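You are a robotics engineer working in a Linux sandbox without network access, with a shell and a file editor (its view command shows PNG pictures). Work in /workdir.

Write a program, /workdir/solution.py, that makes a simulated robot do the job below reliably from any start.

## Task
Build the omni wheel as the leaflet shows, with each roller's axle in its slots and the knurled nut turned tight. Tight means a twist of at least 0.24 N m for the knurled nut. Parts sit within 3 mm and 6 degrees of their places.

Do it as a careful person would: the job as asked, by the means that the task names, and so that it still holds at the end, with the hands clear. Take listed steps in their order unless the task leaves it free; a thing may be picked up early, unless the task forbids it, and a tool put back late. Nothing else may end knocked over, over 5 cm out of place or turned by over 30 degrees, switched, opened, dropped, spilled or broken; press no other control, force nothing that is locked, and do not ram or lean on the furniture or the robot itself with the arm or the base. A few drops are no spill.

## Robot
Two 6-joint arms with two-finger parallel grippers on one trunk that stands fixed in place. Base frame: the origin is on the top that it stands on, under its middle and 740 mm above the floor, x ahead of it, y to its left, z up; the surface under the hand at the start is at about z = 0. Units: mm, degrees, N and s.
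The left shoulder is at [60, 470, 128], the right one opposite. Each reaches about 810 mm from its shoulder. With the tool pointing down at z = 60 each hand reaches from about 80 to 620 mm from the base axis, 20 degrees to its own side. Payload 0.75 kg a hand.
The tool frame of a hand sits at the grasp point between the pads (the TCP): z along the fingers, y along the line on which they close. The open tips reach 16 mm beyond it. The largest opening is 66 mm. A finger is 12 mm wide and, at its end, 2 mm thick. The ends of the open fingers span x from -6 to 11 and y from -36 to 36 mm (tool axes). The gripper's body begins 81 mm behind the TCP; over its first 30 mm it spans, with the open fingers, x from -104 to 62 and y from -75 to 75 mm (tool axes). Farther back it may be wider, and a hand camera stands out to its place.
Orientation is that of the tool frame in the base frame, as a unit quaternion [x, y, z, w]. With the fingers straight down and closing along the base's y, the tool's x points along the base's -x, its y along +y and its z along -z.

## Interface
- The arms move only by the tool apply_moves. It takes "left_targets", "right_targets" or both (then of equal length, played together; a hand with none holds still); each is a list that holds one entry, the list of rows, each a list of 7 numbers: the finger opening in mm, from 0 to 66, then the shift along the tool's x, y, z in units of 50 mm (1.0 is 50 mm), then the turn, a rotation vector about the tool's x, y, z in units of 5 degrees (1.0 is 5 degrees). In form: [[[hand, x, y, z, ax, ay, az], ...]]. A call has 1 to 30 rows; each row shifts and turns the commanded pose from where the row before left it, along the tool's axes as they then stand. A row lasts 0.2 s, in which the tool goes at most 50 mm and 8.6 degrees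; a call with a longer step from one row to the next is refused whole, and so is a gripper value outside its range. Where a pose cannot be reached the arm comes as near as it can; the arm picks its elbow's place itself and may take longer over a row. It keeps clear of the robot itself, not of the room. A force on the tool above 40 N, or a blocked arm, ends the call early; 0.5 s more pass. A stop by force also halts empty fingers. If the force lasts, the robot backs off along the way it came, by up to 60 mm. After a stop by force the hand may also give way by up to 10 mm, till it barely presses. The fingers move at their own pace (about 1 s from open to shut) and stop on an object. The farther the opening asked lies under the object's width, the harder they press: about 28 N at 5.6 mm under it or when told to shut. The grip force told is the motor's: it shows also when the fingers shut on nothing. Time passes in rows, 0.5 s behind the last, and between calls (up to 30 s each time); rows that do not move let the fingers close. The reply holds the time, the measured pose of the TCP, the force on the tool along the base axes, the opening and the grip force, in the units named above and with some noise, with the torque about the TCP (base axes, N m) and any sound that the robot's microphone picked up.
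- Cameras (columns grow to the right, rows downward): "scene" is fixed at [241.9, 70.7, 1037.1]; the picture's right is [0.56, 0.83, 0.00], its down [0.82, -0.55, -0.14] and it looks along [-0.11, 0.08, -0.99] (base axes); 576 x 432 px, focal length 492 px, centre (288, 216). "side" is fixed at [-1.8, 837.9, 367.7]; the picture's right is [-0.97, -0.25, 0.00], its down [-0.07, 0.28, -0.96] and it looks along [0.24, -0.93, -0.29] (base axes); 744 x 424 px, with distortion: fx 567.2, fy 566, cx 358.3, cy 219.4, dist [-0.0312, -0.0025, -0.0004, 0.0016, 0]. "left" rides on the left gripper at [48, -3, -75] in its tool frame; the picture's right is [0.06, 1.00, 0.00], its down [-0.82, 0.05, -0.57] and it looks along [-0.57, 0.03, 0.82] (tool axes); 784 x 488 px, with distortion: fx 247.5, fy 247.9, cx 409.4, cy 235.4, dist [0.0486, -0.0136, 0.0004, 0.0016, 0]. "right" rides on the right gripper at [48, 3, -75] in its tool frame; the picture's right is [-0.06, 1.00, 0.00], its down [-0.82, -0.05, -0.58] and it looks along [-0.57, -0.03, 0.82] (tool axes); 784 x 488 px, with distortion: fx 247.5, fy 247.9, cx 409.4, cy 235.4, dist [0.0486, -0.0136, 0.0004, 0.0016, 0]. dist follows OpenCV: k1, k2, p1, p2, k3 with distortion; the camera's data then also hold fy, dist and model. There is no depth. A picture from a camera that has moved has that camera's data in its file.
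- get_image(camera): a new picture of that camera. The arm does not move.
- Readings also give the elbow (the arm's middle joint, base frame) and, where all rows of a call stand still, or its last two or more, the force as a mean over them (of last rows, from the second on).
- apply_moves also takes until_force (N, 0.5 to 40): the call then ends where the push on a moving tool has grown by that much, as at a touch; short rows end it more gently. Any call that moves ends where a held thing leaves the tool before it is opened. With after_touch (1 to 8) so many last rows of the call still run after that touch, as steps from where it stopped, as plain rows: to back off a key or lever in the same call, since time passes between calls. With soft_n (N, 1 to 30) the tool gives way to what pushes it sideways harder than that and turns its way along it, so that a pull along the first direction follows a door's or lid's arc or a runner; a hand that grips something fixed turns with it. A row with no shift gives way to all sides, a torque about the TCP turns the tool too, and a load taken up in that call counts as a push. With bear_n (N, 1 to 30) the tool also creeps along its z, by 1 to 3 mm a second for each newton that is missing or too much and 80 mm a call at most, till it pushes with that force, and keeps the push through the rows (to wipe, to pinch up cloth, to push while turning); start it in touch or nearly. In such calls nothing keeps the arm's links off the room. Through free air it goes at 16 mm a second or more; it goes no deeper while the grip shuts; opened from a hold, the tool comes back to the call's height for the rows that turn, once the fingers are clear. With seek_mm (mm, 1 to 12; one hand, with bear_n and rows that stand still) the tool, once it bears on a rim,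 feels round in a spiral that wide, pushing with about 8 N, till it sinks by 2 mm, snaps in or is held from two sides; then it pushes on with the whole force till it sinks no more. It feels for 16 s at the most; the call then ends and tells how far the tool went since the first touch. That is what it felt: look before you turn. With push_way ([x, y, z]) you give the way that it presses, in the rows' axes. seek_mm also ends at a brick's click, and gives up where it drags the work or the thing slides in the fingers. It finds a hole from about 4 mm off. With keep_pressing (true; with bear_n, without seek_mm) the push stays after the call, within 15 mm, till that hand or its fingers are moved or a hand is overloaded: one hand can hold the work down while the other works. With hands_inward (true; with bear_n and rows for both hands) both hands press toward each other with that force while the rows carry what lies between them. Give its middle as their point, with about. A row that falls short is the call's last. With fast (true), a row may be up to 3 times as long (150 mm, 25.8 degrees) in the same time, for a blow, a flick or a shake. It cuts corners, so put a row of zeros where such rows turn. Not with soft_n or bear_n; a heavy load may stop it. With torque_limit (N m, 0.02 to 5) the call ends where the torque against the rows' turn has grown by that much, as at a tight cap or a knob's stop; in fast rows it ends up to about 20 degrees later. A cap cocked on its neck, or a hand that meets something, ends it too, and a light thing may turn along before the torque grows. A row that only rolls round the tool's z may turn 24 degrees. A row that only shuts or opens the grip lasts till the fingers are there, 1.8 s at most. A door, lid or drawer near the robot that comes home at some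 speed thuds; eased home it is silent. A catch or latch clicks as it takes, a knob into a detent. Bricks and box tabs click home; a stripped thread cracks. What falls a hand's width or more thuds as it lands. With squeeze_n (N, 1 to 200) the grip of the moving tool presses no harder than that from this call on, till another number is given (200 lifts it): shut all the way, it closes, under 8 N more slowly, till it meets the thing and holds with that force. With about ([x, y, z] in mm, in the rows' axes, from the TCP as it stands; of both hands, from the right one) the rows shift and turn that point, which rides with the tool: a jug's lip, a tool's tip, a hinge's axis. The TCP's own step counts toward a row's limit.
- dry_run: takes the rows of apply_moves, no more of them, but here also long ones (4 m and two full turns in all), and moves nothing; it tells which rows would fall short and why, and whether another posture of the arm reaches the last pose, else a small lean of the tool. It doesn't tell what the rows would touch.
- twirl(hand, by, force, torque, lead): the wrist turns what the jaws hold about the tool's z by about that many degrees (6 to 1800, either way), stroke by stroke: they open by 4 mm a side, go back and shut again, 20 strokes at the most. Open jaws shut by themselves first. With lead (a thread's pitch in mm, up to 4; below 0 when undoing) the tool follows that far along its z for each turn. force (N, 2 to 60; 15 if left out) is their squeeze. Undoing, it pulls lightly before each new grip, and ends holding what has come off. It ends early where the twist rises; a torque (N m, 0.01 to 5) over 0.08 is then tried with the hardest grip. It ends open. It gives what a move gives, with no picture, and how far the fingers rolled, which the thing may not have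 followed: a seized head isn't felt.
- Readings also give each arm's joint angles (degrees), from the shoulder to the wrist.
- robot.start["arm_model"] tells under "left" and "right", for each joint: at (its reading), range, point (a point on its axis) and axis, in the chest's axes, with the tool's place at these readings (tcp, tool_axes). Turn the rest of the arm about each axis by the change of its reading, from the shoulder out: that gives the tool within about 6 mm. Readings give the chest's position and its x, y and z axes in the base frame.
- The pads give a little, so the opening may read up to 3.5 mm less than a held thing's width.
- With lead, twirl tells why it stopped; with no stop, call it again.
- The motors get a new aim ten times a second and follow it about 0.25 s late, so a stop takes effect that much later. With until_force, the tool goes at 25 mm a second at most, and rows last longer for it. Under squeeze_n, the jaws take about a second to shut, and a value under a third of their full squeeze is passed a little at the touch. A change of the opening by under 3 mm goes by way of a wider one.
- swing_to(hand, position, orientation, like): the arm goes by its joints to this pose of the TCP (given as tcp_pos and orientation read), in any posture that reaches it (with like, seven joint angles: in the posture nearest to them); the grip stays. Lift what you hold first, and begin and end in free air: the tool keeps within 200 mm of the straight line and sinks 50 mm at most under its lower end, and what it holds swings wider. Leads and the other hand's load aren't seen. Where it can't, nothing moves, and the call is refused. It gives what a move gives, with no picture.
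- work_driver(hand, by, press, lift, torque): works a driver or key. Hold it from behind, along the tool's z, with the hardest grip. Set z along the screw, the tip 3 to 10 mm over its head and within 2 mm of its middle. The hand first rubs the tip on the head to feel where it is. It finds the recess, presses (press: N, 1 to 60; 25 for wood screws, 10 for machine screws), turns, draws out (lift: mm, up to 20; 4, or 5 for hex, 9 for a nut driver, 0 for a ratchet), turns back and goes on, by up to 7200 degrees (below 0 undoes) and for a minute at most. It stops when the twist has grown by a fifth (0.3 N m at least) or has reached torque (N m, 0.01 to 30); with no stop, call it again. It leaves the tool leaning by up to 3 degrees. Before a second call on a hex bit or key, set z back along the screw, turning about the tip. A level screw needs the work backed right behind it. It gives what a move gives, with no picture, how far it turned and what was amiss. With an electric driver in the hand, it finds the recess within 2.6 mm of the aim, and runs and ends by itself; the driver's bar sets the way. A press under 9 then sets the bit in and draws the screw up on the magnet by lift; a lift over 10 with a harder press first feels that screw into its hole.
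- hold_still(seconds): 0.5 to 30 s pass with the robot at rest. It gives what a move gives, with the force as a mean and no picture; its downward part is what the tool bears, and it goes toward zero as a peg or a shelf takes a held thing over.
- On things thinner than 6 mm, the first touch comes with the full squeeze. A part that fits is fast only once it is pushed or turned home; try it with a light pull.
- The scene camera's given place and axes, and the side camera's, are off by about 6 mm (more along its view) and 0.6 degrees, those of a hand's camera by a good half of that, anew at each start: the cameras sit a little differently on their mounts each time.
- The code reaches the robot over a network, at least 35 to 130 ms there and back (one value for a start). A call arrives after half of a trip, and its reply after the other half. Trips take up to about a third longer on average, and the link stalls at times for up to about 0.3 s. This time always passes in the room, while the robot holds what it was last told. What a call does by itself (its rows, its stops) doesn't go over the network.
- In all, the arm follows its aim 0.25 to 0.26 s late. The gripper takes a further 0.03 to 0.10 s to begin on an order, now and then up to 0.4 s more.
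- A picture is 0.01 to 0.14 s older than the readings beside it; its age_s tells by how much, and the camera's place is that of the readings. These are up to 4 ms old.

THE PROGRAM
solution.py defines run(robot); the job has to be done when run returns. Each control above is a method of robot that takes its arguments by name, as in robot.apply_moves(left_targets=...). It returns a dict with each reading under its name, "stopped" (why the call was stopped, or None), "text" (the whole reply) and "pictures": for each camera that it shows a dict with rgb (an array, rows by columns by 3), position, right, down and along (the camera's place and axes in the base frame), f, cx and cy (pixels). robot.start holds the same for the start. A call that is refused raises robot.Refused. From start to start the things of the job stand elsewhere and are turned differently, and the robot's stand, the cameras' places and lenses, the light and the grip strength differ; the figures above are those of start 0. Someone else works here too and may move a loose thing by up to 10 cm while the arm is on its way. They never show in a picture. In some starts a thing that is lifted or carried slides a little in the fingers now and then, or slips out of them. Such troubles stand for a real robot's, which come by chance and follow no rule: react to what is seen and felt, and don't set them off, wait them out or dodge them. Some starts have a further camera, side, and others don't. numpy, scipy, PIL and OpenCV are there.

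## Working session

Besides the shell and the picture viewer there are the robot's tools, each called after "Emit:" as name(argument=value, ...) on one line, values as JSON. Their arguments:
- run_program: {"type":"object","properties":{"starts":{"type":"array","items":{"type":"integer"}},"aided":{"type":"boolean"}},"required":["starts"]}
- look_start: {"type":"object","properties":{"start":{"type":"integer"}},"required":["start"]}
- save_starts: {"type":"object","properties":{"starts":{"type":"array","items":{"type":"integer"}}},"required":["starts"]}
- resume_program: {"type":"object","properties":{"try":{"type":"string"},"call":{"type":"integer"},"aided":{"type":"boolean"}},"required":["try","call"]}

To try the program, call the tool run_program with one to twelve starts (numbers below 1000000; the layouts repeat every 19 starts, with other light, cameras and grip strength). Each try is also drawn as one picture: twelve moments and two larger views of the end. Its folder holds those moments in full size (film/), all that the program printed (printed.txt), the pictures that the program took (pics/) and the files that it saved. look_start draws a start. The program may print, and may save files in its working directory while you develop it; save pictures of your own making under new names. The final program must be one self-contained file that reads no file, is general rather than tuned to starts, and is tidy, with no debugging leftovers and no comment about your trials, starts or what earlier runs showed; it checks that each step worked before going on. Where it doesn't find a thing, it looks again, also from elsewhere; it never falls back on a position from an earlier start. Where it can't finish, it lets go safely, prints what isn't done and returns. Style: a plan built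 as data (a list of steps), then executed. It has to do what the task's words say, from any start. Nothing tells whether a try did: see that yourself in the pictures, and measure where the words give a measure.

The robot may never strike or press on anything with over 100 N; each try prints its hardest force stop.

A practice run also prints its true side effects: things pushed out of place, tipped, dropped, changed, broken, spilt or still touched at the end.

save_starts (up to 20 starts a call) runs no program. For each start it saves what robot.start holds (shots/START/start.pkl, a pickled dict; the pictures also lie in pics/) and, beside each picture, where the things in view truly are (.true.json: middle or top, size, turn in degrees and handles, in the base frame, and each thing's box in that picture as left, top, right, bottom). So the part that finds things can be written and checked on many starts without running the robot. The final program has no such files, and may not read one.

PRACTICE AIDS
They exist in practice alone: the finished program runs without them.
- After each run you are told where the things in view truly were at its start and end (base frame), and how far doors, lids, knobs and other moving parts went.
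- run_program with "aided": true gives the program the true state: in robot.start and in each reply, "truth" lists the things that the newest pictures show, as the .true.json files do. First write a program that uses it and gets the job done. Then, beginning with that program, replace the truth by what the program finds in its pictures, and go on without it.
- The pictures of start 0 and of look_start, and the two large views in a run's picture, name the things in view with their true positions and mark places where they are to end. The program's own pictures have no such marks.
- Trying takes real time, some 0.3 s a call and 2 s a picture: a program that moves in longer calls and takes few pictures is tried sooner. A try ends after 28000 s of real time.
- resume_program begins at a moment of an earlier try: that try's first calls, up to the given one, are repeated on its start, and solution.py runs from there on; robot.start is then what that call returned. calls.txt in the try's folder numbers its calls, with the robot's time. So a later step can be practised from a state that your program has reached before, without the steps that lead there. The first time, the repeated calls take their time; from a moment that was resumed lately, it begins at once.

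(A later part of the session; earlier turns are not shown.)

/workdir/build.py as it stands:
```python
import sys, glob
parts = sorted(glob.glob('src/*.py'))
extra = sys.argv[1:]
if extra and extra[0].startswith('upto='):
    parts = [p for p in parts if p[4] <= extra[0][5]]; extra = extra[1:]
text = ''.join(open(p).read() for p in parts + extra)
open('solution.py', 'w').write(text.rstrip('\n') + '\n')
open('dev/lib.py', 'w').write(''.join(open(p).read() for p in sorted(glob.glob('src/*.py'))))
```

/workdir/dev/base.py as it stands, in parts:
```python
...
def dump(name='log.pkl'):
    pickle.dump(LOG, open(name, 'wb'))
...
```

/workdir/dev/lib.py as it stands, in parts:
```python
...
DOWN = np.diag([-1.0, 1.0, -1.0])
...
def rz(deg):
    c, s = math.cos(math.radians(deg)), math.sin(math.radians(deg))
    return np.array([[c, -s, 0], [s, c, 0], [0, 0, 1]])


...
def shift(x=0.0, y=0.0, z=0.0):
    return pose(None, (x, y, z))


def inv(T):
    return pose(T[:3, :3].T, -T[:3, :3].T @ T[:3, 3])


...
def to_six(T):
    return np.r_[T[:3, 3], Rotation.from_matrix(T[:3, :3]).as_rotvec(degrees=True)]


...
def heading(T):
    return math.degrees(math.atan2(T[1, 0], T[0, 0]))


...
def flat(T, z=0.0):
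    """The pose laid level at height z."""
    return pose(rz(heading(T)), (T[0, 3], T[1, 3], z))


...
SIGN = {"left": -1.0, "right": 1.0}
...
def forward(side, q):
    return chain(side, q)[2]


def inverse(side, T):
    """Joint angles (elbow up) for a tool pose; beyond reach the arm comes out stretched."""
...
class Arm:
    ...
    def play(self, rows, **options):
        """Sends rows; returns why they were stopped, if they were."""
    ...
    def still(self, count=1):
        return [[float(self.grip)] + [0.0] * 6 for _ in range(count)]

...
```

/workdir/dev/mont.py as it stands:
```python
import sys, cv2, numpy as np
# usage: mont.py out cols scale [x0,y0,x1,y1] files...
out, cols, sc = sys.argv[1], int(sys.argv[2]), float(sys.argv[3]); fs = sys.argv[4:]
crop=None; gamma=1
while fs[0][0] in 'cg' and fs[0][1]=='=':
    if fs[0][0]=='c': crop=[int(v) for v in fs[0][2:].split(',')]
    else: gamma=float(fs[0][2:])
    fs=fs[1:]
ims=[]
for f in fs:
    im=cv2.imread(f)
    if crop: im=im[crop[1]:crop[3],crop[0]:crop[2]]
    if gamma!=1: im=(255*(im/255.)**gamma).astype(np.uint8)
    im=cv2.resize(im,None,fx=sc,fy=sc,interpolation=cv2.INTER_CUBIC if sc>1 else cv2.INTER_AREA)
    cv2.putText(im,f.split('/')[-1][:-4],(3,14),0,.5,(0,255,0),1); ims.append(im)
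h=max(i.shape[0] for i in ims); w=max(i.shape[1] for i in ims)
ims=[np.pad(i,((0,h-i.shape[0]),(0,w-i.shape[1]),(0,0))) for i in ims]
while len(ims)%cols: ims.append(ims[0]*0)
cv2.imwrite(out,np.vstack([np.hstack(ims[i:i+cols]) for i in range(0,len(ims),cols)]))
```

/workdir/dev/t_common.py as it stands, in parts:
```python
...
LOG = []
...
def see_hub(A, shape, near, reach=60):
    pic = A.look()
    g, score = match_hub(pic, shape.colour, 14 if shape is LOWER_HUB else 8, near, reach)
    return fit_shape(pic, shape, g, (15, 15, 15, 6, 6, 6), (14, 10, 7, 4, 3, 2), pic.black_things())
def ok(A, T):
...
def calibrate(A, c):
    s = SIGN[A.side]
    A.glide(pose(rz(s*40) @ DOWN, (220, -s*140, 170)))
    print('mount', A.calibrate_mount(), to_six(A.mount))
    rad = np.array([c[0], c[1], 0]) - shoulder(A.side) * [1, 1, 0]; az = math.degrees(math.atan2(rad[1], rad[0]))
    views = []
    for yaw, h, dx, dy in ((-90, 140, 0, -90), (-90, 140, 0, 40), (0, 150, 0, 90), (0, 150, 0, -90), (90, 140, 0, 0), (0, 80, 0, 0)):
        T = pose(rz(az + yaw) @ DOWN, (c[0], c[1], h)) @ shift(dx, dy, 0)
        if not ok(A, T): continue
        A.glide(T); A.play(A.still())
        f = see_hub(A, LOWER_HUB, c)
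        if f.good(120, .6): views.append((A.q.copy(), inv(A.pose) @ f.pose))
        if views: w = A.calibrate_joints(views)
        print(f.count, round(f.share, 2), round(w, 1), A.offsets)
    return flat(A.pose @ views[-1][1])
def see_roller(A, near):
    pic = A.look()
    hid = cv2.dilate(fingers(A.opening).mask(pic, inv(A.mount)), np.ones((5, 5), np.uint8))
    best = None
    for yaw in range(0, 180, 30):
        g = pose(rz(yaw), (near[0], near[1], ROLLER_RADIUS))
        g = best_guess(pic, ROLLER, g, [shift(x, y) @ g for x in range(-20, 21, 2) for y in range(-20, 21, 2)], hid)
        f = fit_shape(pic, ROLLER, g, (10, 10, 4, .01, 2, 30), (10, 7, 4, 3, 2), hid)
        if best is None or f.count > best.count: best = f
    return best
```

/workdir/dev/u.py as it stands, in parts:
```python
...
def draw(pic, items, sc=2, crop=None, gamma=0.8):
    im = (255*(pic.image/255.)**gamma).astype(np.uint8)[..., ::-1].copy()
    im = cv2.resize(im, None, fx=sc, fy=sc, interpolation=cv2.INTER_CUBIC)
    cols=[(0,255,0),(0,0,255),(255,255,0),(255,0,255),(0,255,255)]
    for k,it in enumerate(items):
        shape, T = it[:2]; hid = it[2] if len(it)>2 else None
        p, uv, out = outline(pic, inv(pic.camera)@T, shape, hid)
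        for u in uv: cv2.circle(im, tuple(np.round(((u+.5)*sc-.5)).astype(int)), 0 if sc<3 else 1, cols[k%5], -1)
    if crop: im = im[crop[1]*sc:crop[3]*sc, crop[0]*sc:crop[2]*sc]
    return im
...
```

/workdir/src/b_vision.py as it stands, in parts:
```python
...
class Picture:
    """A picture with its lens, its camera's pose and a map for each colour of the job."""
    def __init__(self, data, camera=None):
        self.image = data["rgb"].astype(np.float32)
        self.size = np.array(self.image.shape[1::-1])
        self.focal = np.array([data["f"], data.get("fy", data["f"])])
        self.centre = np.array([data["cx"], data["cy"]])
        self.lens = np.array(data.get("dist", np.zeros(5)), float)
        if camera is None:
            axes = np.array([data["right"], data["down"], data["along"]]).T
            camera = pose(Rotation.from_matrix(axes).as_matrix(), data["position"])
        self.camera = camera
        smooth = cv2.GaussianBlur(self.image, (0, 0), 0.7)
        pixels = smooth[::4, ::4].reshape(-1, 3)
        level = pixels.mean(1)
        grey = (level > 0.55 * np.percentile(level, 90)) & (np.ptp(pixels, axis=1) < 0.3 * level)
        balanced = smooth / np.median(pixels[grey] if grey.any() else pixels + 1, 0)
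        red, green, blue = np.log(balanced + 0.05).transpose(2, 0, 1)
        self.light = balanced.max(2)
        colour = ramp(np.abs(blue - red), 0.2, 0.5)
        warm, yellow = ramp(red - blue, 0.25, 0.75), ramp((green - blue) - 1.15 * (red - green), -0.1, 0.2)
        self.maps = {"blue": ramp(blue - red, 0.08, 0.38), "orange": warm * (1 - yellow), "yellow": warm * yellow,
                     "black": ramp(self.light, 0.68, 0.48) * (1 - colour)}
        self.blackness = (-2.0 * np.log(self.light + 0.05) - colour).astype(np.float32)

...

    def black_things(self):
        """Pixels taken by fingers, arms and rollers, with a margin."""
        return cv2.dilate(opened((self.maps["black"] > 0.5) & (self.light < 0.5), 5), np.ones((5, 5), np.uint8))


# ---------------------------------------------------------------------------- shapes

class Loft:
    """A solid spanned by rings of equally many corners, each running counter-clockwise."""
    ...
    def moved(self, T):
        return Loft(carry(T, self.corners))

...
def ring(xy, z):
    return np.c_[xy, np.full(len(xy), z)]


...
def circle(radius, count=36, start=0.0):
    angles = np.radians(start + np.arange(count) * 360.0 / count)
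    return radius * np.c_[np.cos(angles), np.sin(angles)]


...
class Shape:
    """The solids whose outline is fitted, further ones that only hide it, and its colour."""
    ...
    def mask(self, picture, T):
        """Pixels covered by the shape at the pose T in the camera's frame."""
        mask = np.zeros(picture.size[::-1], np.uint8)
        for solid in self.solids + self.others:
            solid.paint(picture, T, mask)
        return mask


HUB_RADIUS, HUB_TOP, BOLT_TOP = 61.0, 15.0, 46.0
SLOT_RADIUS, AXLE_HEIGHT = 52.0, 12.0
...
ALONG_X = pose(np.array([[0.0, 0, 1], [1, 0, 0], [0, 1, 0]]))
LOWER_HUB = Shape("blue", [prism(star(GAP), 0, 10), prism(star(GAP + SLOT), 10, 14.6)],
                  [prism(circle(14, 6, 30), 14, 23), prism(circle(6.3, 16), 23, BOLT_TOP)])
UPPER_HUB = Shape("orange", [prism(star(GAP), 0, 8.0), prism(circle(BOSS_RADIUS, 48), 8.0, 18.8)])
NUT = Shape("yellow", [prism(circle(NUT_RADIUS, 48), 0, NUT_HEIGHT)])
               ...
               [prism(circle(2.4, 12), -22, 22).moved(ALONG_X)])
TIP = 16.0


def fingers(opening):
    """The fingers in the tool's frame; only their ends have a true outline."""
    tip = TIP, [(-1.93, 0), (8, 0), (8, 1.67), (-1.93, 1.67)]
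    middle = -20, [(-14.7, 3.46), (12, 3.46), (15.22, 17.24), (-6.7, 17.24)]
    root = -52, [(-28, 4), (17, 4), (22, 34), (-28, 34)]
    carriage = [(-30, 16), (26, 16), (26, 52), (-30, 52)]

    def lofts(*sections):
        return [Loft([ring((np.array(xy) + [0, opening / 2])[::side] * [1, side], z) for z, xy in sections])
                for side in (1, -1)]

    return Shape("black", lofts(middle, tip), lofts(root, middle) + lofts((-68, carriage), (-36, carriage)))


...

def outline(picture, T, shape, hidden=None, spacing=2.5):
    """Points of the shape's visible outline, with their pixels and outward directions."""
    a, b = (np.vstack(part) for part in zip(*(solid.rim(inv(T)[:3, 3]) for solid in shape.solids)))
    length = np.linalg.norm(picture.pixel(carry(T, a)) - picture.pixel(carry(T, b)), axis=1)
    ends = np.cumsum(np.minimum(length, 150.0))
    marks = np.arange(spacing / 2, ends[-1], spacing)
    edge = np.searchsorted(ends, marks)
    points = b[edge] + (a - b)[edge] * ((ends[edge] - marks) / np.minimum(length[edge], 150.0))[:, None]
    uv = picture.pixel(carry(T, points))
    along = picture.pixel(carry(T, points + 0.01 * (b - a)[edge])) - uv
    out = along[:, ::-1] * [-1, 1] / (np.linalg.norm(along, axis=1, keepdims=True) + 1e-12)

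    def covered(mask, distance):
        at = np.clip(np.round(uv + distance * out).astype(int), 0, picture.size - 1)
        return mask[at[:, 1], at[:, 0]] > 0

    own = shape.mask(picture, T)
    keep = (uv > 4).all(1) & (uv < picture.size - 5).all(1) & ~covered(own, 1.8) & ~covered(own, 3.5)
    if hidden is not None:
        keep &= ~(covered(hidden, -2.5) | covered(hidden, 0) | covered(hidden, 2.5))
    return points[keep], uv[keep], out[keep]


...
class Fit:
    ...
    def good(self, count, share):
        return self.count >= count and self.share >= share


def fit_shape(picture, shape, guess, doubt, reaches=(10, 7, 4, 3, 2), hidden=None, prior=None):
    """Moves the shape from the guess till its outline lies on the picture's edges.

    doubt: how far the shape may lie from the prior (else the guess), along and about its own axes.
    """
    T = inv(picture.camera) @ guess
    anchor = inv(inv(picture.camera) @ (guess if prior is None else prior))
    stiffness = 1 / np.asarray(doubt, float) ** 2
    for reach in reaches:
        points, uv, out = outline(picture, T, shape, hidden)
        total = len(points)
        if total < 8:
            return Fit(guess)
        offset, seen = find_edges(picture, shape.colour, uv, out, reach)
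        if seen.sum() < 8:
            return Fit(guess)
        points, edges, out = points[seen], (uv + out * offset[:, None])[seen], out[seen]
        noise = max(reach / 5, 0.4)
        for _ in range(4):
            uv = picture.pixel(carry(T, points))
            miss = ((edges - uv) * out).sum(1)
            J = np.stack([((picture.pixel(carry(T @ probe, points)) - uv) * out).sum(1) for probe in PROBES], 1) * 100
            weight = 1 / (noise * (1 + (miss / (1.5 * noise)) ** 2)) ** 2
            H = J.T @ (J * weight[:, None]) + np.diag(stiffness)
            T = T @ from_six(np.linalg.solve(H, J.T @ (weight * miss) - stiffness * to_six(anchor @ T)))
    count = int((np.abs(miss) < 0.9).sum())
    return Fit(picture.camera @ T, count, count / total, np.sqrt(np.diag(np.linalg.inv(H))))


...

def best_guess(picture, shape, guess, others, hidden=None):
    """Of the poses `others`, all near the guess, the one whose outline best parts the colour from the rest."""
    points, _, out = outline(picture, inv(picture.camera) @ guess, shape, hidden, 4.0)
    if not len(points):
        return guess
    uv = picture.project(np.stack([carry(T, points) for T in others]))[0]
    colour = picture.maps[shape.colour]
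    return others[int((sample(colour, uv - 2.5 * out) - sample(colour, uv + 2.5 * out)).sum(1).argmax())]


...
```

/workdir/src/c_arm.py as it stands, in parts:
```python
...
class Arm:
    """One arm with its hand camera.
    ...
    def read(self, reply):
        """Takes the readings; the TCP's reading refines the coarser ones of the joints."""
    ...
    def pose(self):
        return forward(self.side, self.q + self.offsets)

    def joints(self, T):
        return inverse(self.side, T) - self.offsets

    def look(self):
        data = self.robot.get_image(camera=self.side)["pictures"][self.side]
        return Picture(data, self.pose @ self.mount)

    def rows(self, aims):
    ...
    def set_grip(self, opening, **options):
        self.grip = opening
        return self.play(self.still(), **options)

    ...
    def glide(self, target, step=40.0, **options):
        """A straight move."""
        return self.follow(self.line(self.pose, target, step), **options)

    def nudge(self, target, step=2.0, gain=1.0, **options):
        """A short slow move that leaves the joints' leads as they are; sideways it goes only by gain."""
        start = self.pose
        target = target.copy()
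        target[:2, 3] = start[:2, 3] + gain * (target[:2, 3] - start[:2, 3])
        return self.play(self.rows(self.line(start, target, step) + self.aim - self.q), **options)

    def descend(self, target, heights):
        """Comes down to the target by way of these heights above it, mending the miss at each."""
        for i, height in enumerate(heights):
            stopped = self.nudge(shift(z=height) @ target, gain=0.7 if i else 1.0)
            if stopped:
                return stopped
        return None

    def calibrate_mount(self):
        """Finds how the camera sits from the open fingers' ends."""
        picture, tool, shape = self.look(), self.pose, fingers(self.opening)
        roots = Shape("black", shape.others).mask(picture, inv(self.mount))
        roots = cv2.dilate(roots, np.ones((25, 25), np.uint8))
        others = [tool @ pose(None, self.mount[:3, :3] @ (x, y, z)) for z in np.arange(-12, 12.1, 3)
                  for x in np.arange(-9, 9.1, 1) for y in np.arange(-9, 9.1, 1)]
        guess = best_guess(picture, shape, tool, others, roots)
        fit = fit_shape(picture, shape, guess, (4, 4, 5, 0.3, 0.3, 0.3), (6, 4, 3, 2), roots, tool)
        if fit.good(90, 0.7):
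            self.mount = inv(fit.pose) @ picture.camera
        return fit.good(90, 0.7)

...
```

View /workdir/v/a.png

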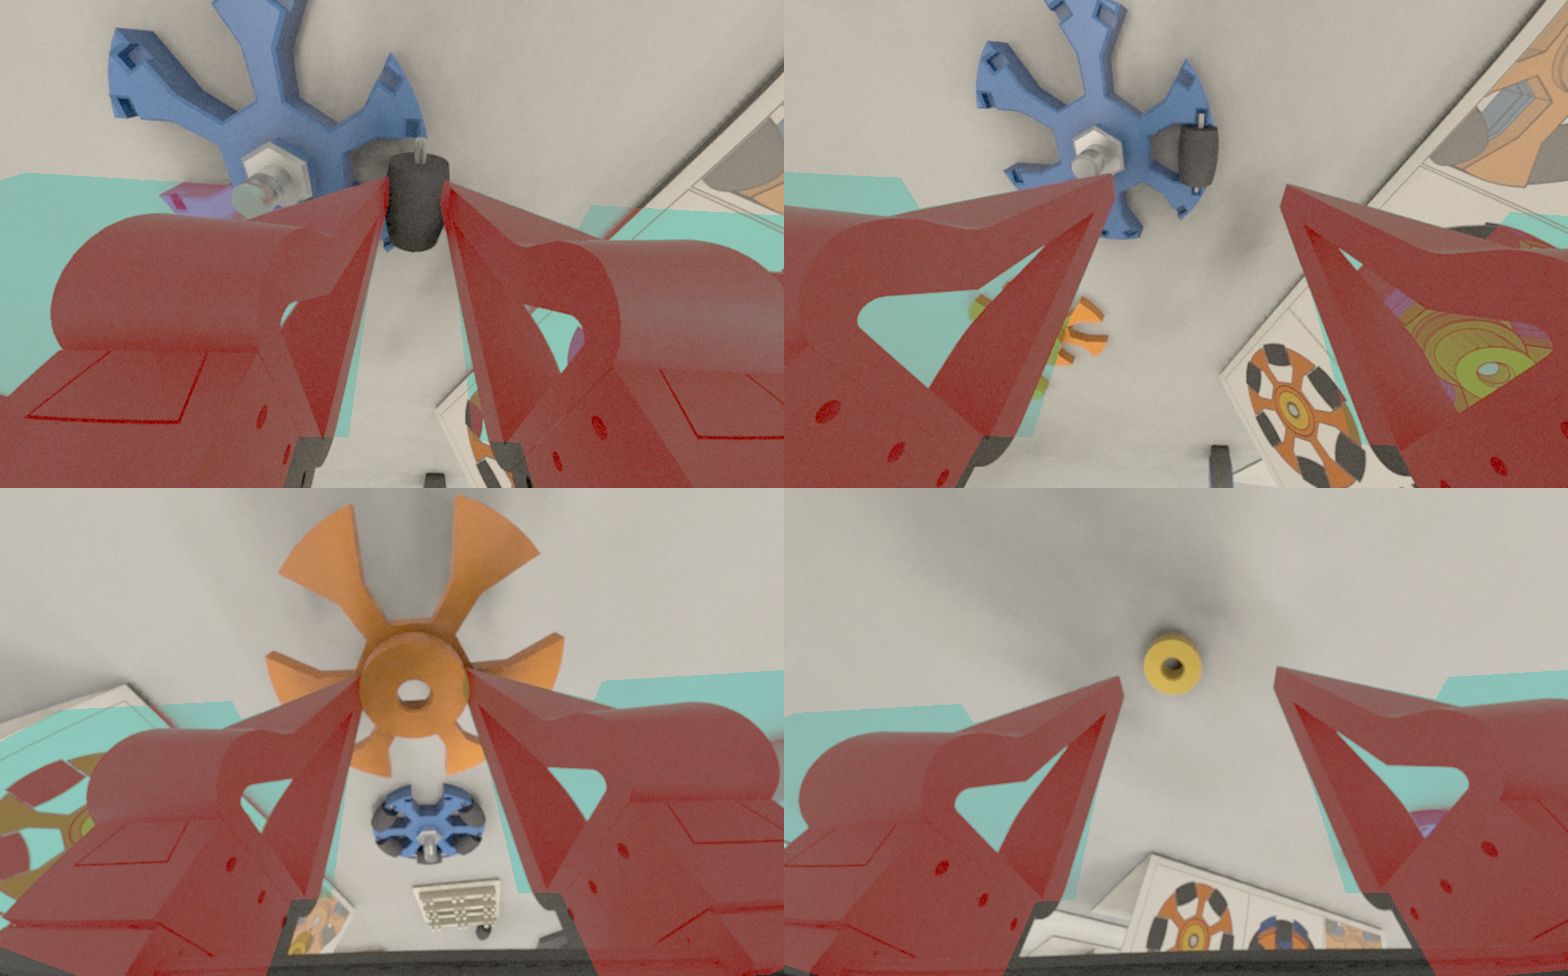

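```bash
cd /workdir && python3 - <<'EOF'
s=open('src/b_vision.py').read()
s=s.replace("carriage = [(-30, 16), (26, 16), (26, 52), (-30, 52)]","carriage = [(-36, 14), (21.5, 14), (21.5, 44), (-36, 44)]")
s=s.replace('''TIP = 16.0
''','''TIP = 16.0


def slot(k):
    """Where the k-th roller belongs, in the lower hub's frame."""
    return pose(rz(60 * k)) @ pose(rz(90), (SLOT_RADIUS, 0, AXLE_HEIGHT))


def with_rollers(shape, slots, z=0.0):
    """The shape, whose underside lies z above the lower hub's, as hidden by the rollers in these slots."""
    body = Loft([ring(circle(radius, 12), x) for x, radius in ((-16, 10.6), (0, 12.5), (16, 10.6))])
    seats = [shift(z=-z) @ slot(k) @ ALONG_X for k in slots]
    return Shape(shape.colour, shape.solids, shape.others + [body.moved(T) for T in seats])
''')
open('src/b_vision.py','w').write(s)
s=open('src/c_arm.py').read()
s=s.replace('''        return Picture(data, self.pose @ self.mount)
''','''        picture = Picture(data, self.pose @ self.mount)
        picture.hide(fingers(self.opening), self.pose)
        return picture
''')
s=s.replace('''        picture, tool, shape = self.look(), self.pose, fingers(self.opening)
        roots = Shape("black", shape.others).mask(picture, inv(self.mount))
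        roots = cv2.dilate(roots, np.ones((25, 25), np.uint8))
''','''        picture, tool, shape = self.look(), self.pose, fingers(self.opening)
        picture.hidden[:] = 0
        picture.hide(Shape("black", shape.others), tool, 12)
''')
s=s.replace("best_guess(picture, shape, tool, others, roots)","best_guess(picture, shape, tool, others)").replace("(6, 4, 3, 2), roots, tool)","(6, 4, 3, 2), tool)")
open('src/c_arm.py','w').write(s)
s=open('src/b_vision.py').read()
s=s.replace('''        self.camera = camera
''','''        self.camera = camera
        self.hidden = np.zeros(self.image.shape[:2], np.uint8)
''')
a=s.index('    def black_things(self):'); b=s.index('# ---------------------------------------------------------------------------- shapes')
s=s[:a]+'''    def hide(self, shape, T, margin=1):
        """Leaves out of all fits what the shape covers at the pose T."""
        self.hidden |= cv2.dilate(shape.mask(self, inv(self.camera) @ T), np.ones((2 * margin + 1,) * 2, np.uint8))


'''+s[b:]
s=s.replace("def outline(picture, T, shape, hidden=None, spacing=2.5):","def outline(picture, T, shape, spacing=2.5):")
s=s.replace('''    if hidden is not None:
        keep &= ~(covered(hidden, -2.5) | covered(hidden, 0) | covered(hidden, 2.5))
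''','''    keep &= ~(covered(picture.hidden, -2.5) | covered(picture.hidden, 0) | covered(picture.hidden, 2.5))
''')
s=s.replace("reaches=(10, 7, 4, 3, 2), hidden=None, prior=None)","reaches=(10, 7, 4, 3, 2), prior=None)").replace("outline(picture, T, shape, hidden)","outline(picture, T, shape)")
s=s.replace("def best_guess(picture, shape, guess, others, hidden=None):","def best_guess(picture, shape, guess, others):").replace("shape, hidden, 4.0)","shape, 4.0)")
open('src/b_vision.py','w').write(s)
s=open('dev/u.py').read()
s=s.replace("; hid = it[2] if len(it)>2 else None","").replace("shape, hid)","shape)")
open('dev/u.py','w').write(s)
s=open('dev/t_common.py').read()
s=s.replace("14 if shape is LOWER_HUB else 8","14 if shape.colour == 'blue' else 8").replace(", pic.black_things())",")").replace("see_hub(A, LOWER_HUB, c)","see_hub(A, with_rollers(LOWER_HUB, range(6)), c)")
s=s.replace("f.good(120, .6)","f.good(60, .6)").replace("return flat(A.pose @ views[-1][1])","return flat(forward(A.side, views[-1][0] + A.offsets) @ views[-1][1])")
s=s.replace("    hid = cv2.dilate(fingers(A.opening).mask(pic, inv(A.mount)), np.ones((5, 5), np.uint8))\n","").replace(", hid)",")")
s+='''def sync(A):
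    T = A.told
    A.read(A.robot.swing_to(hand=A.side, position=T[:3, 3].tolist(), orientation=Rotation.from_matrix(T[:3, :3]).as_quat().tolist()))
    A.command = T; A.aim = inverse(A.side, T)
def snap(A, tag, extra=None, cam=None):
    cam = cam or A.side
    r = A.robot.get_image(camera=cam)
    LOG.append((tag, cam, r['pictures'][cam], A.pose, A.mount, A.opening, extra, r.get('truth')))
    pickle.dump(LOG, open('log.pkl', 'wb'))
    return {t['name']: (t['centre'], t['yaw'], t['tilt']) for t in r.get('truth', []) if t['name'] in ('lower hub', 'upper hub', 'knurled nut')}
def turned(A, T, period):
    return min((T @ pose(rz(a)) for a in range(0, 360, period)), key=lambda t: abs(A.joints(t)[5]))
def news(A):
    return [l for l in A.reply['text'].split('\\n') if not l.startswith(('left_', 'right_', 'chest', 't:', 'left joints', 'right joints'))], A.reply['stopped']
'''
open('dev/t_common.py','w').write(s)
EOF
cat > dev/t_top.py <<'EOF'
def run(robot):
    L, R = Arm(robot, 'left'), Arm(robot, 'right')
    A = R
    sync(L); sync(R)
    hub = calibrate(A, (323, 8))
    print('hub', hub[:3, 3], heading(hub))
    A.glide(turned(A, pose(DOWN, (310, -191, 130)), 10)); A.glide(shift(z=-40) @ A.pose, 10)
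    f = see_hub(A, UPPER_HUB, (310, -191))
    print('upper', f.pose[:3, 3], f.count, f.share)
    U = flat(f.pose)
    G = turned(A, U @ pose(DOWN, (0, 0, 10.5 + TIP)), 60) @ shift(-2)
    A.grip = 60
    A.descend(G, (28, 14, 5, 0))
    A.set_grip(36)
    rel = inv(A.pose) @ U
    A.glide(shift(z=25) @ A.pose, 5); A.glide(shift(z=45) @ A.pose)
    pic = A.look()
    h = fit_shape(pic, UPPER_HUB, A.pose @ rel, (3, 3, 2, 3, 3, 3))
    print('held', to_six(inv(A.pose @ rel) @ h.pose), h.count, h.share, h.spread)
    rel = inv(A.pose) @ h.pose
    snap(A, 'held', rel, 'side')
    P = min((hub @ pose(rz(a), (0, 0, HUB_TOP)) @ inv(rel) for a in range(0, 360, 60)), key=lambda t: abs(A.joints(t)[5]))
    A.glide(shift(z=62) @ P); A.descend(P, (48, 40))
    pic = A.look(); pic.hide(UPPER_HUB, A.pose @ rel, 2)
    h = fit_shape(pic, with_rollers(LOWER_HUB, range(6)), hub, (3, 3, 1, .5, .5, 3))
    print(' hub', to_six(inv(hub) @ h.pose), h.count, round(h.share, 2), h.spread)
    snap(A, 'hover', (rel, hub))
    for height in (35, 31, 27, 22, 14, 7, 2, 0):
        A.nudge(shift(z=height) @ P, gain=.7)
        print('  ', height, to_six(inv(P) @ A.pose), A.force)
        if height in (22, 0): print(snap(A, 'down', (rel, hub)))
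    A.set_grip(58)
    A.glide(shift(z=25) @ A.pose, 3); A.grip = 66; A.glide(shift(z=35) @ A.pose)
    print(snap(A, 'after', (rel, hub))); snap(A, 'after', None, 'side')
    A.glide(turned(A, pose(DOWN, (313, -312, 110)), 10)); A.glide(shift(z=-40) @ A.pose, 10)
    pic = A.look()
    g = pose(None, (313, -312, 0))
    g = best_guess(pic, NUT, g, [shift(x, y) @ g for x in range(-30, 31, 2) for y in range(-30, 31, 2)])
    f = fit_shape(pic, NUT, g, (10, 10, 3, .5, .5, .01))
    print('nut', f.pose[:3, 3], f.count, f.share)
    N = flat(f.pose)
    G = turned(A, N @ pose(DOWN, (0, 0, 3 + TIP)), 10)
    A.grip = 50
    A.descend(G, (28, 14, 5, 0))
    A.set_grip(26)
    rel = inv(A.pose) @ N
    A.glide(shift(z=25) @ A.pose, 5); A.glide(shift(z=45) @ A.pose)
    pic = A.look()
    h = fit_shape(pic, NUT, A.pose @ rel, (3, 3, 2, 3, 3, .01))
    print('held', A.opening, to_six(rel), to_six(inv(A.pose @ rel) @ h.pose), h.count, h.share, h.spread)
    rel = inv(A.pose) @ h.pose
    P = turned(A, hub @ pose(DOWN, (0, 0, BOLT_TOP + rel[2, 3])), 10)
    A.glide(shift(z=35) @ P); A.descend(P, (22, 14))
    pic = A.look(); pic.hide(NUT, A.pose @ rel, 2)
    h = fit_shape(pic, with_rollers(UPPER_HUB, range(6), HUB_TOP), hub @ shift(z=HUB_TOP), (3, 3, 1, .5, .5, 3))
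    print(' wheel', to_six(inv(hub) @ h.pose), h.count, round(h.share, 2), h.spread)
    snap(A, 'hover', (rel, hub))
    P = turned(A, flat(h.pose) @ pose(DOWN, (0, 0, BOLT_TOP + rel[2, 3])), 10) 
    P = P @ shift(-rel[0, 3], -rel[1, 3])
    for height in (8, 4, 2):
        A.nudge(shift(z=height) @ P, gain=.7)
        print('  ', height, to_six(inv(P) @ A.pose), A.force)
    snap(A, 'hover', (rel, hub))
    print('ARM', repr(A.mount.tolist()), repr(A.offsets.tolist()), repr(hub.tolist()), repr(A.command.tolist()))
    pickle.dump((A.mount, A.offsets, hub, A.command, P, rel), open('state.pkl', 'wb'))
EOF
python3 build.py dev/t_common.py dev/t_top.py
```

```text
(no output)
```

Emit:
resume_program(try="010_start4", call=188, aided=true)

```text
start 4: the program ran to its end; ended at 360 s after 71 calls; force stops 0; side effects: ow nut is still touched; picture: runs/012_start4/film.png
truly, at the start (base frame, mm): lower hub middle [323.0, 7.0, 23.0], turned 22.0 degrees; roller middle [93.0, 149.0, 12.0], turned 86.0 degrees; roller middle [336.0, 121.0, 12.0], turned -11.0 degrees; roller middle [191.0, 48.0, 12.0], turned 12.0 degrees; roller middle [345.0, 355.0, 12.0], turned 32.0 degrees; roller middle [203.0, 359.0, 12.0], turned -53.0 degrees; roller middle [424.0, 209.0, 12.0], turned -71.0 degrees; upper hub middle [310.0, -191.0, 10.0], turned -37.0 degrees; knurled nut middle [313.0, -312.0, 8.0], turned 82.0 degrees; roller holder middle [305.0, 230.0, 10.0], turned -90.0 degrees; leaflet middle [587.0, 16.0, 133.0], turned -85.0 degrees; parts bin middle [590.0, 500.0, 63.0], turned -90.0 degrees
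truly, at the end (base frame, mm): lower hub middle [323.0, 7.0, 23.0], turned 22.0 degrees; roller middle [371.0, 27.0, 13.0], turned 113.0 degrees; roller middle [330.0, 59.0, 13.0], turned -7.0 degrees; roller middle [282.0, 39.0, 13.0], turned -127.0 degrees; roller middle [275.0, -13.0, 13.0], turned -67.0 degrees; roller middle [270.0, 330.0, 12.0], turned 68.0 degrees; roller middle [365.0, -24.0, 13.0], turned -128.0 degrees; upper hub middle [323.0, 7.0, 26.0], turned -37.0 degrees; knurled nut middle [324.0, 6.0, 56.0], turned 106.0 degrees; roller holder middle [305.0, 230.0, 10.0], turned -90.0 degrees; leaflet middle [587.0, 16.0, 133.0], turned -85.0 degrees; parts bin middle [590.0, 500.0, 63.0], turned -90.0 degrees
726
upper [ 320.89 -198.19    1.11] 383 0.8665158371040724
held [ 1.05  0.04  0.8   0.01 -0.08  0.07] 548 0.9909584086799277 [0.01 0.01 0.02 0.04 0.05 0.02]
 hub [ 0.27  0.03 -0.21 -0.09 -0.62 -0.12] 79 0.81 [0.05 0.06 0.11 0.38 0.32 0.09]
   35 [  0.23   2.08 -28.76  -0.3    0.57   0.07] [3.8 5.6 0. ]
   31 [  0.33   1.37 -27.06  -0.26   0.45  -0.05] [ 6.3 10.9  0.8]
   27 [ -0.21  -0.04 -23.92   0.06   0.13  -0.03] [ 5.2 10.9 -0.8]
   22 [ -0.1   -0.05 -23.8   -0.02   0.1    0.02] [ 6.6 12.3  0.5]
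{'lower hub': ([323.0, 8.0, 23.0], 22.0, 0), 'upper hub': ([323.0, 7.0, 48.0], -38.0, 0), 'knurled nut': ([313.0, -312.0, 8.0], 82.0, 0)}
   14 [  0.35  -0.06 -14.42   0.1   -0.19   0.04] [ 6.2 11.3  0.8]
   7 [ -0.54  -0.4  -12.04   0.25  -0.58  -0.06] [4.9 8.6 0.5]
   2 [ -1.28  -0.65 -10.3    0.18  -0.95  -0.15] [1.5 3.6 2.8]
   0 [-0.3  -0.8  -2.22  0.19 -0.15  0.13] [-2.2 -5.1 -0.6]
{'lower hub': ([324.0, 7.0, 23.0], 22.0, 0), 'upper hub': ([324.0, 7.0, 26.0], -38.0, 0), 'knurled nut': ([313.0, -312.0, 8.0], 82.0, 0)}
{'lower hub': ([323.0, 7.0, 23.0], 22.0, 0), 'upper hub': ([323.0, 7.0, 26.0], -37.0, 0), 'knurled nut': ([313.0, -312.0, 8.0], 82.0, 0)}
nut [ 322.63 -319.02   -3.37] 65 0.8552631578947368
held 32.0 [ -1.05  -0.16  18.32 -61.17 168.99   0.13] [ 0.04  0.18 -2.38  0.52  0.08 -0.  ] 64 0.8888888888888888 [0.14 0.11 0.12 1.14 1.32 0.01]
 wheel [ 0.04 -0.12 16.38 -0.18  0.36  0.12] 205 0.88 [0.02 0.02 0.07 0.18 0.15 0.05]
   8 [ 0.21 -1.33 -3.74 -0.09  0.34  0.04] [3.2 5.4 1.8]
   4 [ 0.63 -1.57 -1.26  0.    0.41  0.02] [3.5 5.7 1.4]
   2 [-0.66 -1.18 -0.88 -0.    0.01 -0.02] [4.3 6.7 1.3]
ARM [[-0.059409486571564286, -0.8155935750803511, -0.5755672273444306, 50.226866825253836], [0.9982261399397251, -0.05078285887284422, -0.03107530829674178, 0.8967087165654846], [-0.003884127487603201, -0.5763924197388031, 0.8171638097843701, -81.6866559912431], [0.0, 0.0, 0.0, 1.0]] [-1.4915589837655886e-05, 0.4685803922138041, -0.6835535158110855, -4.115061336711878, -0.4873069202806777, -5.728596696078409] [[0.9340045596050784, -0.35726108469426593, 0.0, 336.77865919762667], [0.35726108469426593, 0.9340045596050784, 0.0, -0.5720482285899529], [0.0, 0.0, 1.0, 0.0], [0.0, 0.0, 0.0, 1.0]] [[-0.5787452598117078, -0.8139886580337362, -0.04976332824398451, 322.2345357103469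], [-0.8154185240881114, 0.5766972548644633, 0.05012890190058347, 5.404756843765703], [-0.012105982795535594, 0.06958980402495095, -0.9975022327575627, 82.94977583565273], [0.0, 0.0, 0.0, 1.0]]
```

```bash
cd /workdir && tail -3 runs/012_start4/calls.txt; python3 - <<'EOF'
import pickle, numpy as np
st=pickle.load(open('runs/012_start4/state.pkl','rb'))
open('dev/t_state.py','w').write('STATE = '+repr([np.array(x).tolist() for x in st])+'\n')
EOF
cat > dev/t_nut.py <<'EOF'
def run(robot):
    A = Arm(robot, 'right')
    A.mount, A.offsets, hub, A.command, P, rel = [np.array(x) for x in STATE]
    A.aim = inverse(A.side, A.command); A.grip = 26
    def show(tag):
        print(tag, round(A.reply['t']), to_six(inv(P) @ A.pose), A.force, A.torque, A.opening, news(A))
        print('    ', snap(A, tag))
    A.play(A.still(5), bear_n=5); show('bear')
    A.play(A.still(2), bear_n=8, seek_mm=3); show('seek')
    for i in range(4):
        A.read(robot.twirl(hand='right', by=360, lead=2.0, force=15)); show('twirl')
    print([k for k in A.reply])
EOF
python3 build.py dev/t_common.py dev/t_state.py dev/t_nut.py
```

```text
257 359.2 s apply_moves
258 360.0 s apply_moves
259 360.1 s get_image
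```

Emit:
resume_program(try="012_start4", call=258, aided=true)

```text
start 4: the program ran to its end; ended at 609 s after 12 calls; force stops 0; side effects: none; picture: runs/013_start4/film.png
truly, at the start (base frame, mm): lower hub middle [323.0, 7.0, 23.0], turned 22.0 degrees; roller middle [93.0, 149.0, 12.0], turned 86.0 degrees; roller middle [336.0, 121.0, 12.0], turned -11.0 degrees; roller middle [191.0, 48.0, 12.0], turned 12.0 degrees; roller middle [345.0, 355.0, 12.0], turned 32.0 degrees; roller middle [203.0, 359.0, 12.0], turned -53.0 degrees; roller middle [424.0, 209.0, 12.0], turned -71.0 degrees; upper hub middle [310.0, -191.0, 10.0], turned -37.0 degrees; knurled nut middle [313.0, -312.0, 8.0], turned 82.0 degrees; roller holder middle [305.0, 230.0, 10.0], turned -90.0 degrees; leaflet middle [587.0, 16.0, 133.0], turned -85.0 degrees; parts bin middle [590.0, 500.0, 63.0], turned -90.0 degrees
truly, at the end (base frame, mm): lower hub middle [330.0, -7.0, 23.0], turned 79.0 degrees; roller middle [340.0, 44.0, 13.0], turned 169.0 degrees; roller middle [290.0, 28.0, 13.0], turned 49.0 degrees; roller middle [281.0, -23.0, 13.0], turned -71.0 degrees; roller middle [319.0, -57.0, 13.0], turned -11.0 degrees; roller middle [270.0, 330.0, 12.0], turned 68.0 degrees; roller middle [379.0, 10.0, 13.0], turned -71.0 degrees; upper hub middle [330.0, -7.0, 26.0], turned 18.0 degrees; knurled nut middle [330.0, -7.0, 52.0], turned -128.0 degrees; roller holder middle [305.0, 230.0, 10.0], turned -90.0 degrees; leaflet middle [587.0, 16.0, 133.0], turned -85.0 degrees; parts bin middle [590.0, 500.0, 63.0], turned -90.0 degrees
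bear 362 [-0.94 -0.31  3.2   0.01 -0.46 -0.01] [4.9 8.4 8.9] [-0.23  0.23  0.03] 32.0 ([], None)
     {'lower hub': ([323.0, 7.0, 23.0], 23.0, 0), 'upper hub': ([323.0, 7.0, 26.0], -37.0, 0), 'knurled nut': ([323.0, 7.0, 53.0], 104.0, 0)}
seek 378 [-1.44 -2.61  4.28 -0.38 -2.55 -0.4 ] [ 2.5 14.2 14.8] [-0.04  0.09  0.03] 32.0 (['the right tool went since the first touch: [1.9, -0.4, -1.3]'], None)
     {'lower hub': ([325.0, 7.0, 23.0], 24.0, 0), 'upper hub': ([325.0, 7.0, 26.0], -36.0, 0), 'knurled nut': ([325.0, 7.0, 53.0], 107.0, 0)}
twirl 409 [  4.96  -9.13   3.24  -1.59   1.11 172.71] [3.7 9.4 1.9] [-0.18 -0.22  0.02] 32.8 (['fingers rolled: 153.0', 'strokes: 5', 'stopped: the arm has no room for the strokes'], 'the arm has no room for the strokes')
     {'lower hub': ([328.0, -2.0, 23.0], 20.0, 0), 'upper hub': ([328.0, -2.0, 26.0], -40.0, 0), 'knurled nut': ([328.0, -2.0, 52.0], -42.0, 0)}
twirl 472 [  6.09 -15.08   4.    -1.73   0.15 160.59] [1.8 3.1 1. ] [-0.13  0.14  0.02] 50.4 (['fingers rolled: 347.0', 'strokes: 6'], None)
     {'lower hub': ([333.0, -7.0, 23.0], 174.0, 0), 'upper hub': ([333.0, -7.0, 26.0], 114.0, 0), 'knurled nut': ([333.0, -7.0, 52.0], -25.0, 0)}
twirl 540 [  6.55 -13.12  22.51  -1.02   1.74 160.29] [-0.4  1.7  1.4] [0.01 0.06 0.01] 66.0 (['fingers rolled: 209.0', 'strokes: 4'], None)
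     {'lower hub': ([330.0, -9.0, 23.0], -25.0, 0), 'upper hub': ([330.0, -9.0, 26.0], -86.0, 0), 'knurled nut': ([330.0, -9.0, 52.0], 128.0, 0)}
twirl 609 [  7.36 -12.76  22.68  -1.07   1.95 148.72] [ 0.8  1.3 -0.5] [0.04 0.02 0.  ] 64.0 (['fingers rolled: 265.0', 'strokes: 7'], None)
     {'lower hub': ([330.0, -7.0, 23.0], 79.0, 0), 'upper hub': ([330.0, -7.0, 26.0], 18.0, 0), 'knurled nut': ([330.0, -7.0, 52.0], -128.0, 0)}
['stopped', 'text', 't', 'left_tcp_pos', 'left_orientation', 'left_ft_force', 'left_mean force', 'left_ft_torque', 'left_opening', 'left_grasp_force', 'left_joint angles', 'left_elbow', 'right_tcp_pos', 'right_orientation', 'right_ft_force', 'right_mean force', 'right_ft_torque', 'right_opening', 'right_grasp_force', 'right_joint angles', 'right_elbow', 'chest position', 'chest axes', 'fingers rolled', 'strokes', 'truth', 'pictures']
```

```bash
cd /workdir; cat runs/013_start4/printed.txt | cut -c1-600
```

```text
bear 362 [-0.94 -0.31  3.2   0.01 -0.46 -0.01] [4.9 8.4 8.9] [-0.23  0.23  0.03] 32.0 ([], None)
     {'lower hub': ([323.0, 7.0, 23.0], 23.0, 0), 'upper hub': ([323.0, 7.0, 26.0], -37.0, 0), 'knurled nut': ([323.0, 7.0, 53.0], 104.0, 0)}
seek 378 [-1.44 -2.61  4.28 -0.38 -2.55 -0.4 ] [ 2.5 14.2 14.8] [-0.04  0.09  0.03] 32.0 (['the right tool went since the first touch: [1.9, -0.4, -1.3]'], None)
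     {'lower hub': ([325.0, 7.0, 23.0], 24.0, 0), 'upper hub': ([325.0, 7.0, 26.0], -36.0, 0), 'knurled nut': ([325.0, 7.0, 53.0], 107.0, 0)}
twirl 409 [  4.96  -9.13   3.24  -1.59   1.11 172.71] [3.7 9.4 1.9] [-0.18 -0.22  0.02] 32.8 (['fingers rolled: 153.0', 'strokes: 5', 'stopped: the arm has no room for the strokes'], 'the arm has no room for the strokes')
     {'lower hub': ([328.0, -2.0, 23.0], 20.0, 0), 'upper hub': ([328.0, -2.0, 26.0], -40.0, 0), 'knurled nut': ([328.0, -2.0, 52.0], -42.0, 0)}
twirl 472 [  6.09 -15.08   4.    -1.73   0.15 160.59] [1.8 3.1 1. ] [-0.13  0.14  0.02] 50.4 (['fingers rolled: 347.0', 'strokes: 6'], None)
     {'lower hub': ([333.0, -7.0, 23.0], 174.0, 0), 'upper hub': ([333.0, -7.0, 26.0], 114.0, 0), 'knurled nut': ([333.0, -7.0, 52.0], -25.0, 0)}
twirl 540 [  6.55 -13.12  22.51  -1.02   1.74 160.29] [-0.4  1.7  1.4] [0.01 0.06 0.01] 66.0 (['fingers rolled: 209.0', 'strokes: 4'], None)
     {'lower hub': ([330.0, -9.0, 23.0], -25.0, 0), 'upper hub': ([330.0, -9.0, 26.0], -86.0, 0), 'knurled nut': ([330.0, -9.0, 52.0], 128.0, 0)}
twirl 609 [  7.36 -12.76  22.68  -1.07   1.95 148.72] [ 0.8  1.3 -0.5] [0.04 0.02 0.  ] 64.0 (['fingers rolled: 265.0', 'strokes: 7'], None)
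     {'lower hub': ([330.0, -7.0, 23.0], 79.0, 0), 'upper hub': ([330.0, -7.0, 26.0], 18.0, 0), 'knurled nut': ([330.0, -7.0, 52.0], -128.0, 0)}
['stopped', 'text', 't', 'left_tcp_pos', 'left_orientation', 'left_ft_force', 'left_mean force', 'left_ft_torque', 'left_opening', 'left_grasp_force', 'left_joint angles', 'left_elbow', 'right_tcp_pos', 'right_orientation', 'right_ft_force', 'right_mean force', 'right_ft_torque', 'right_opening', 'right_grasp_force', 'right_joint angles', 'right_elbow', 'chest position', 'chest axes', 'fingers rolled', 'strokes', 'truth', 'pictures']
```

```bash
cd /workdir && ls runs/013_start4/pics | grep png | tr '\n' ' '; P=runs/013_start4/pics; python3 dev/mont.py v/a.png 2 1.0 g=0.7 c=0,0,784,330 runs/012_start4/pics/*_right.png; python3 dev/mont.py v/b.png 2 1.0 g=0.7 c=0,0,784,330 $P/*_right.png; ls runs/012_start4/pics/*_right.png | wc -l
```

```text
299_right.png 302_right.png 305_right.png 308_right.png 311_right.png 314_right.png 18
```

View /workdir/v/b.png

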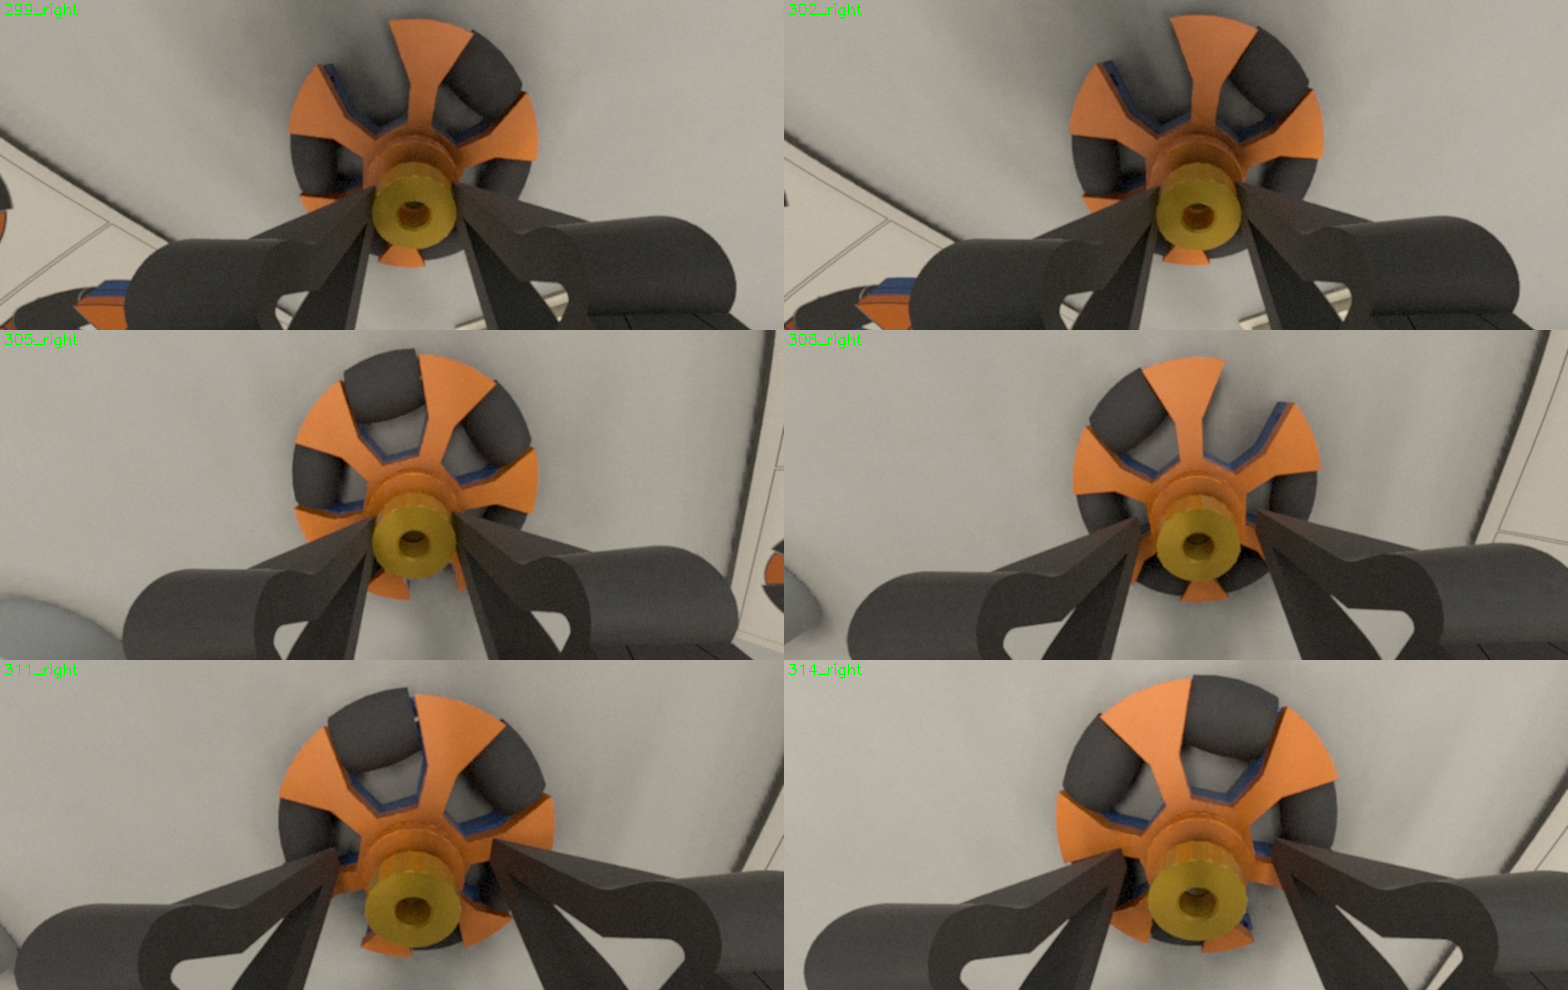

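```bash
cd /workdir
cat > dev/t_nut.py <<'EOF'
def run(robot):
    A = Arm(robot, 'right')
    A.mount, A.offsets, hub, A.command, P, rel = [np.array(x) for x in STATE]
    A.aim = inverse(A.side, A.command); A.grip = 26
    def show(tag, pic=True):
        d = A.pose[:3, 3] - P[:3, 3]
        print(tag, round(A.reply['t']), d, round(A.q[5], 1), A.force, A.torque[2], A.opening, A.reply['right_grasp_force'], news(A))
        if pic: print('    ', list(snap(A, tag).values()))
    def roll(deg, per, **o):
        n = math.ceil(abs(deg) / per)
        A.command = A.command @ pose(rz(deg)); A.aim = A.aim + [0, 0, 0, 0, 0, SIGN[A.side] * deg]
        return A.play([[float(A.grip), 0, 0, 0, 0, 0, deg / n / 5]] * n, **o)
    A.play(A.still(5), bear_n=5); show('bear')
    for i in range(9):
        st = roll(150 - A.q[5], 24, bear_n=6, torque_limit=0.15); show('turn')
        if st: break
        A.set_grip(44); show('open', False)
        roll(-150 - A.q[5], 24); show('back', False)
        A.set_grip(26); show('shut', False)
    pickle.dump((A.mount, A.offsets, hub, A.command, P, rel), open('state.pkl', 'wb'))
EOF
python3 build.py dev/t_common.py dev/t_state.py dev/t_nut.py
```

```text
(no output)
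```

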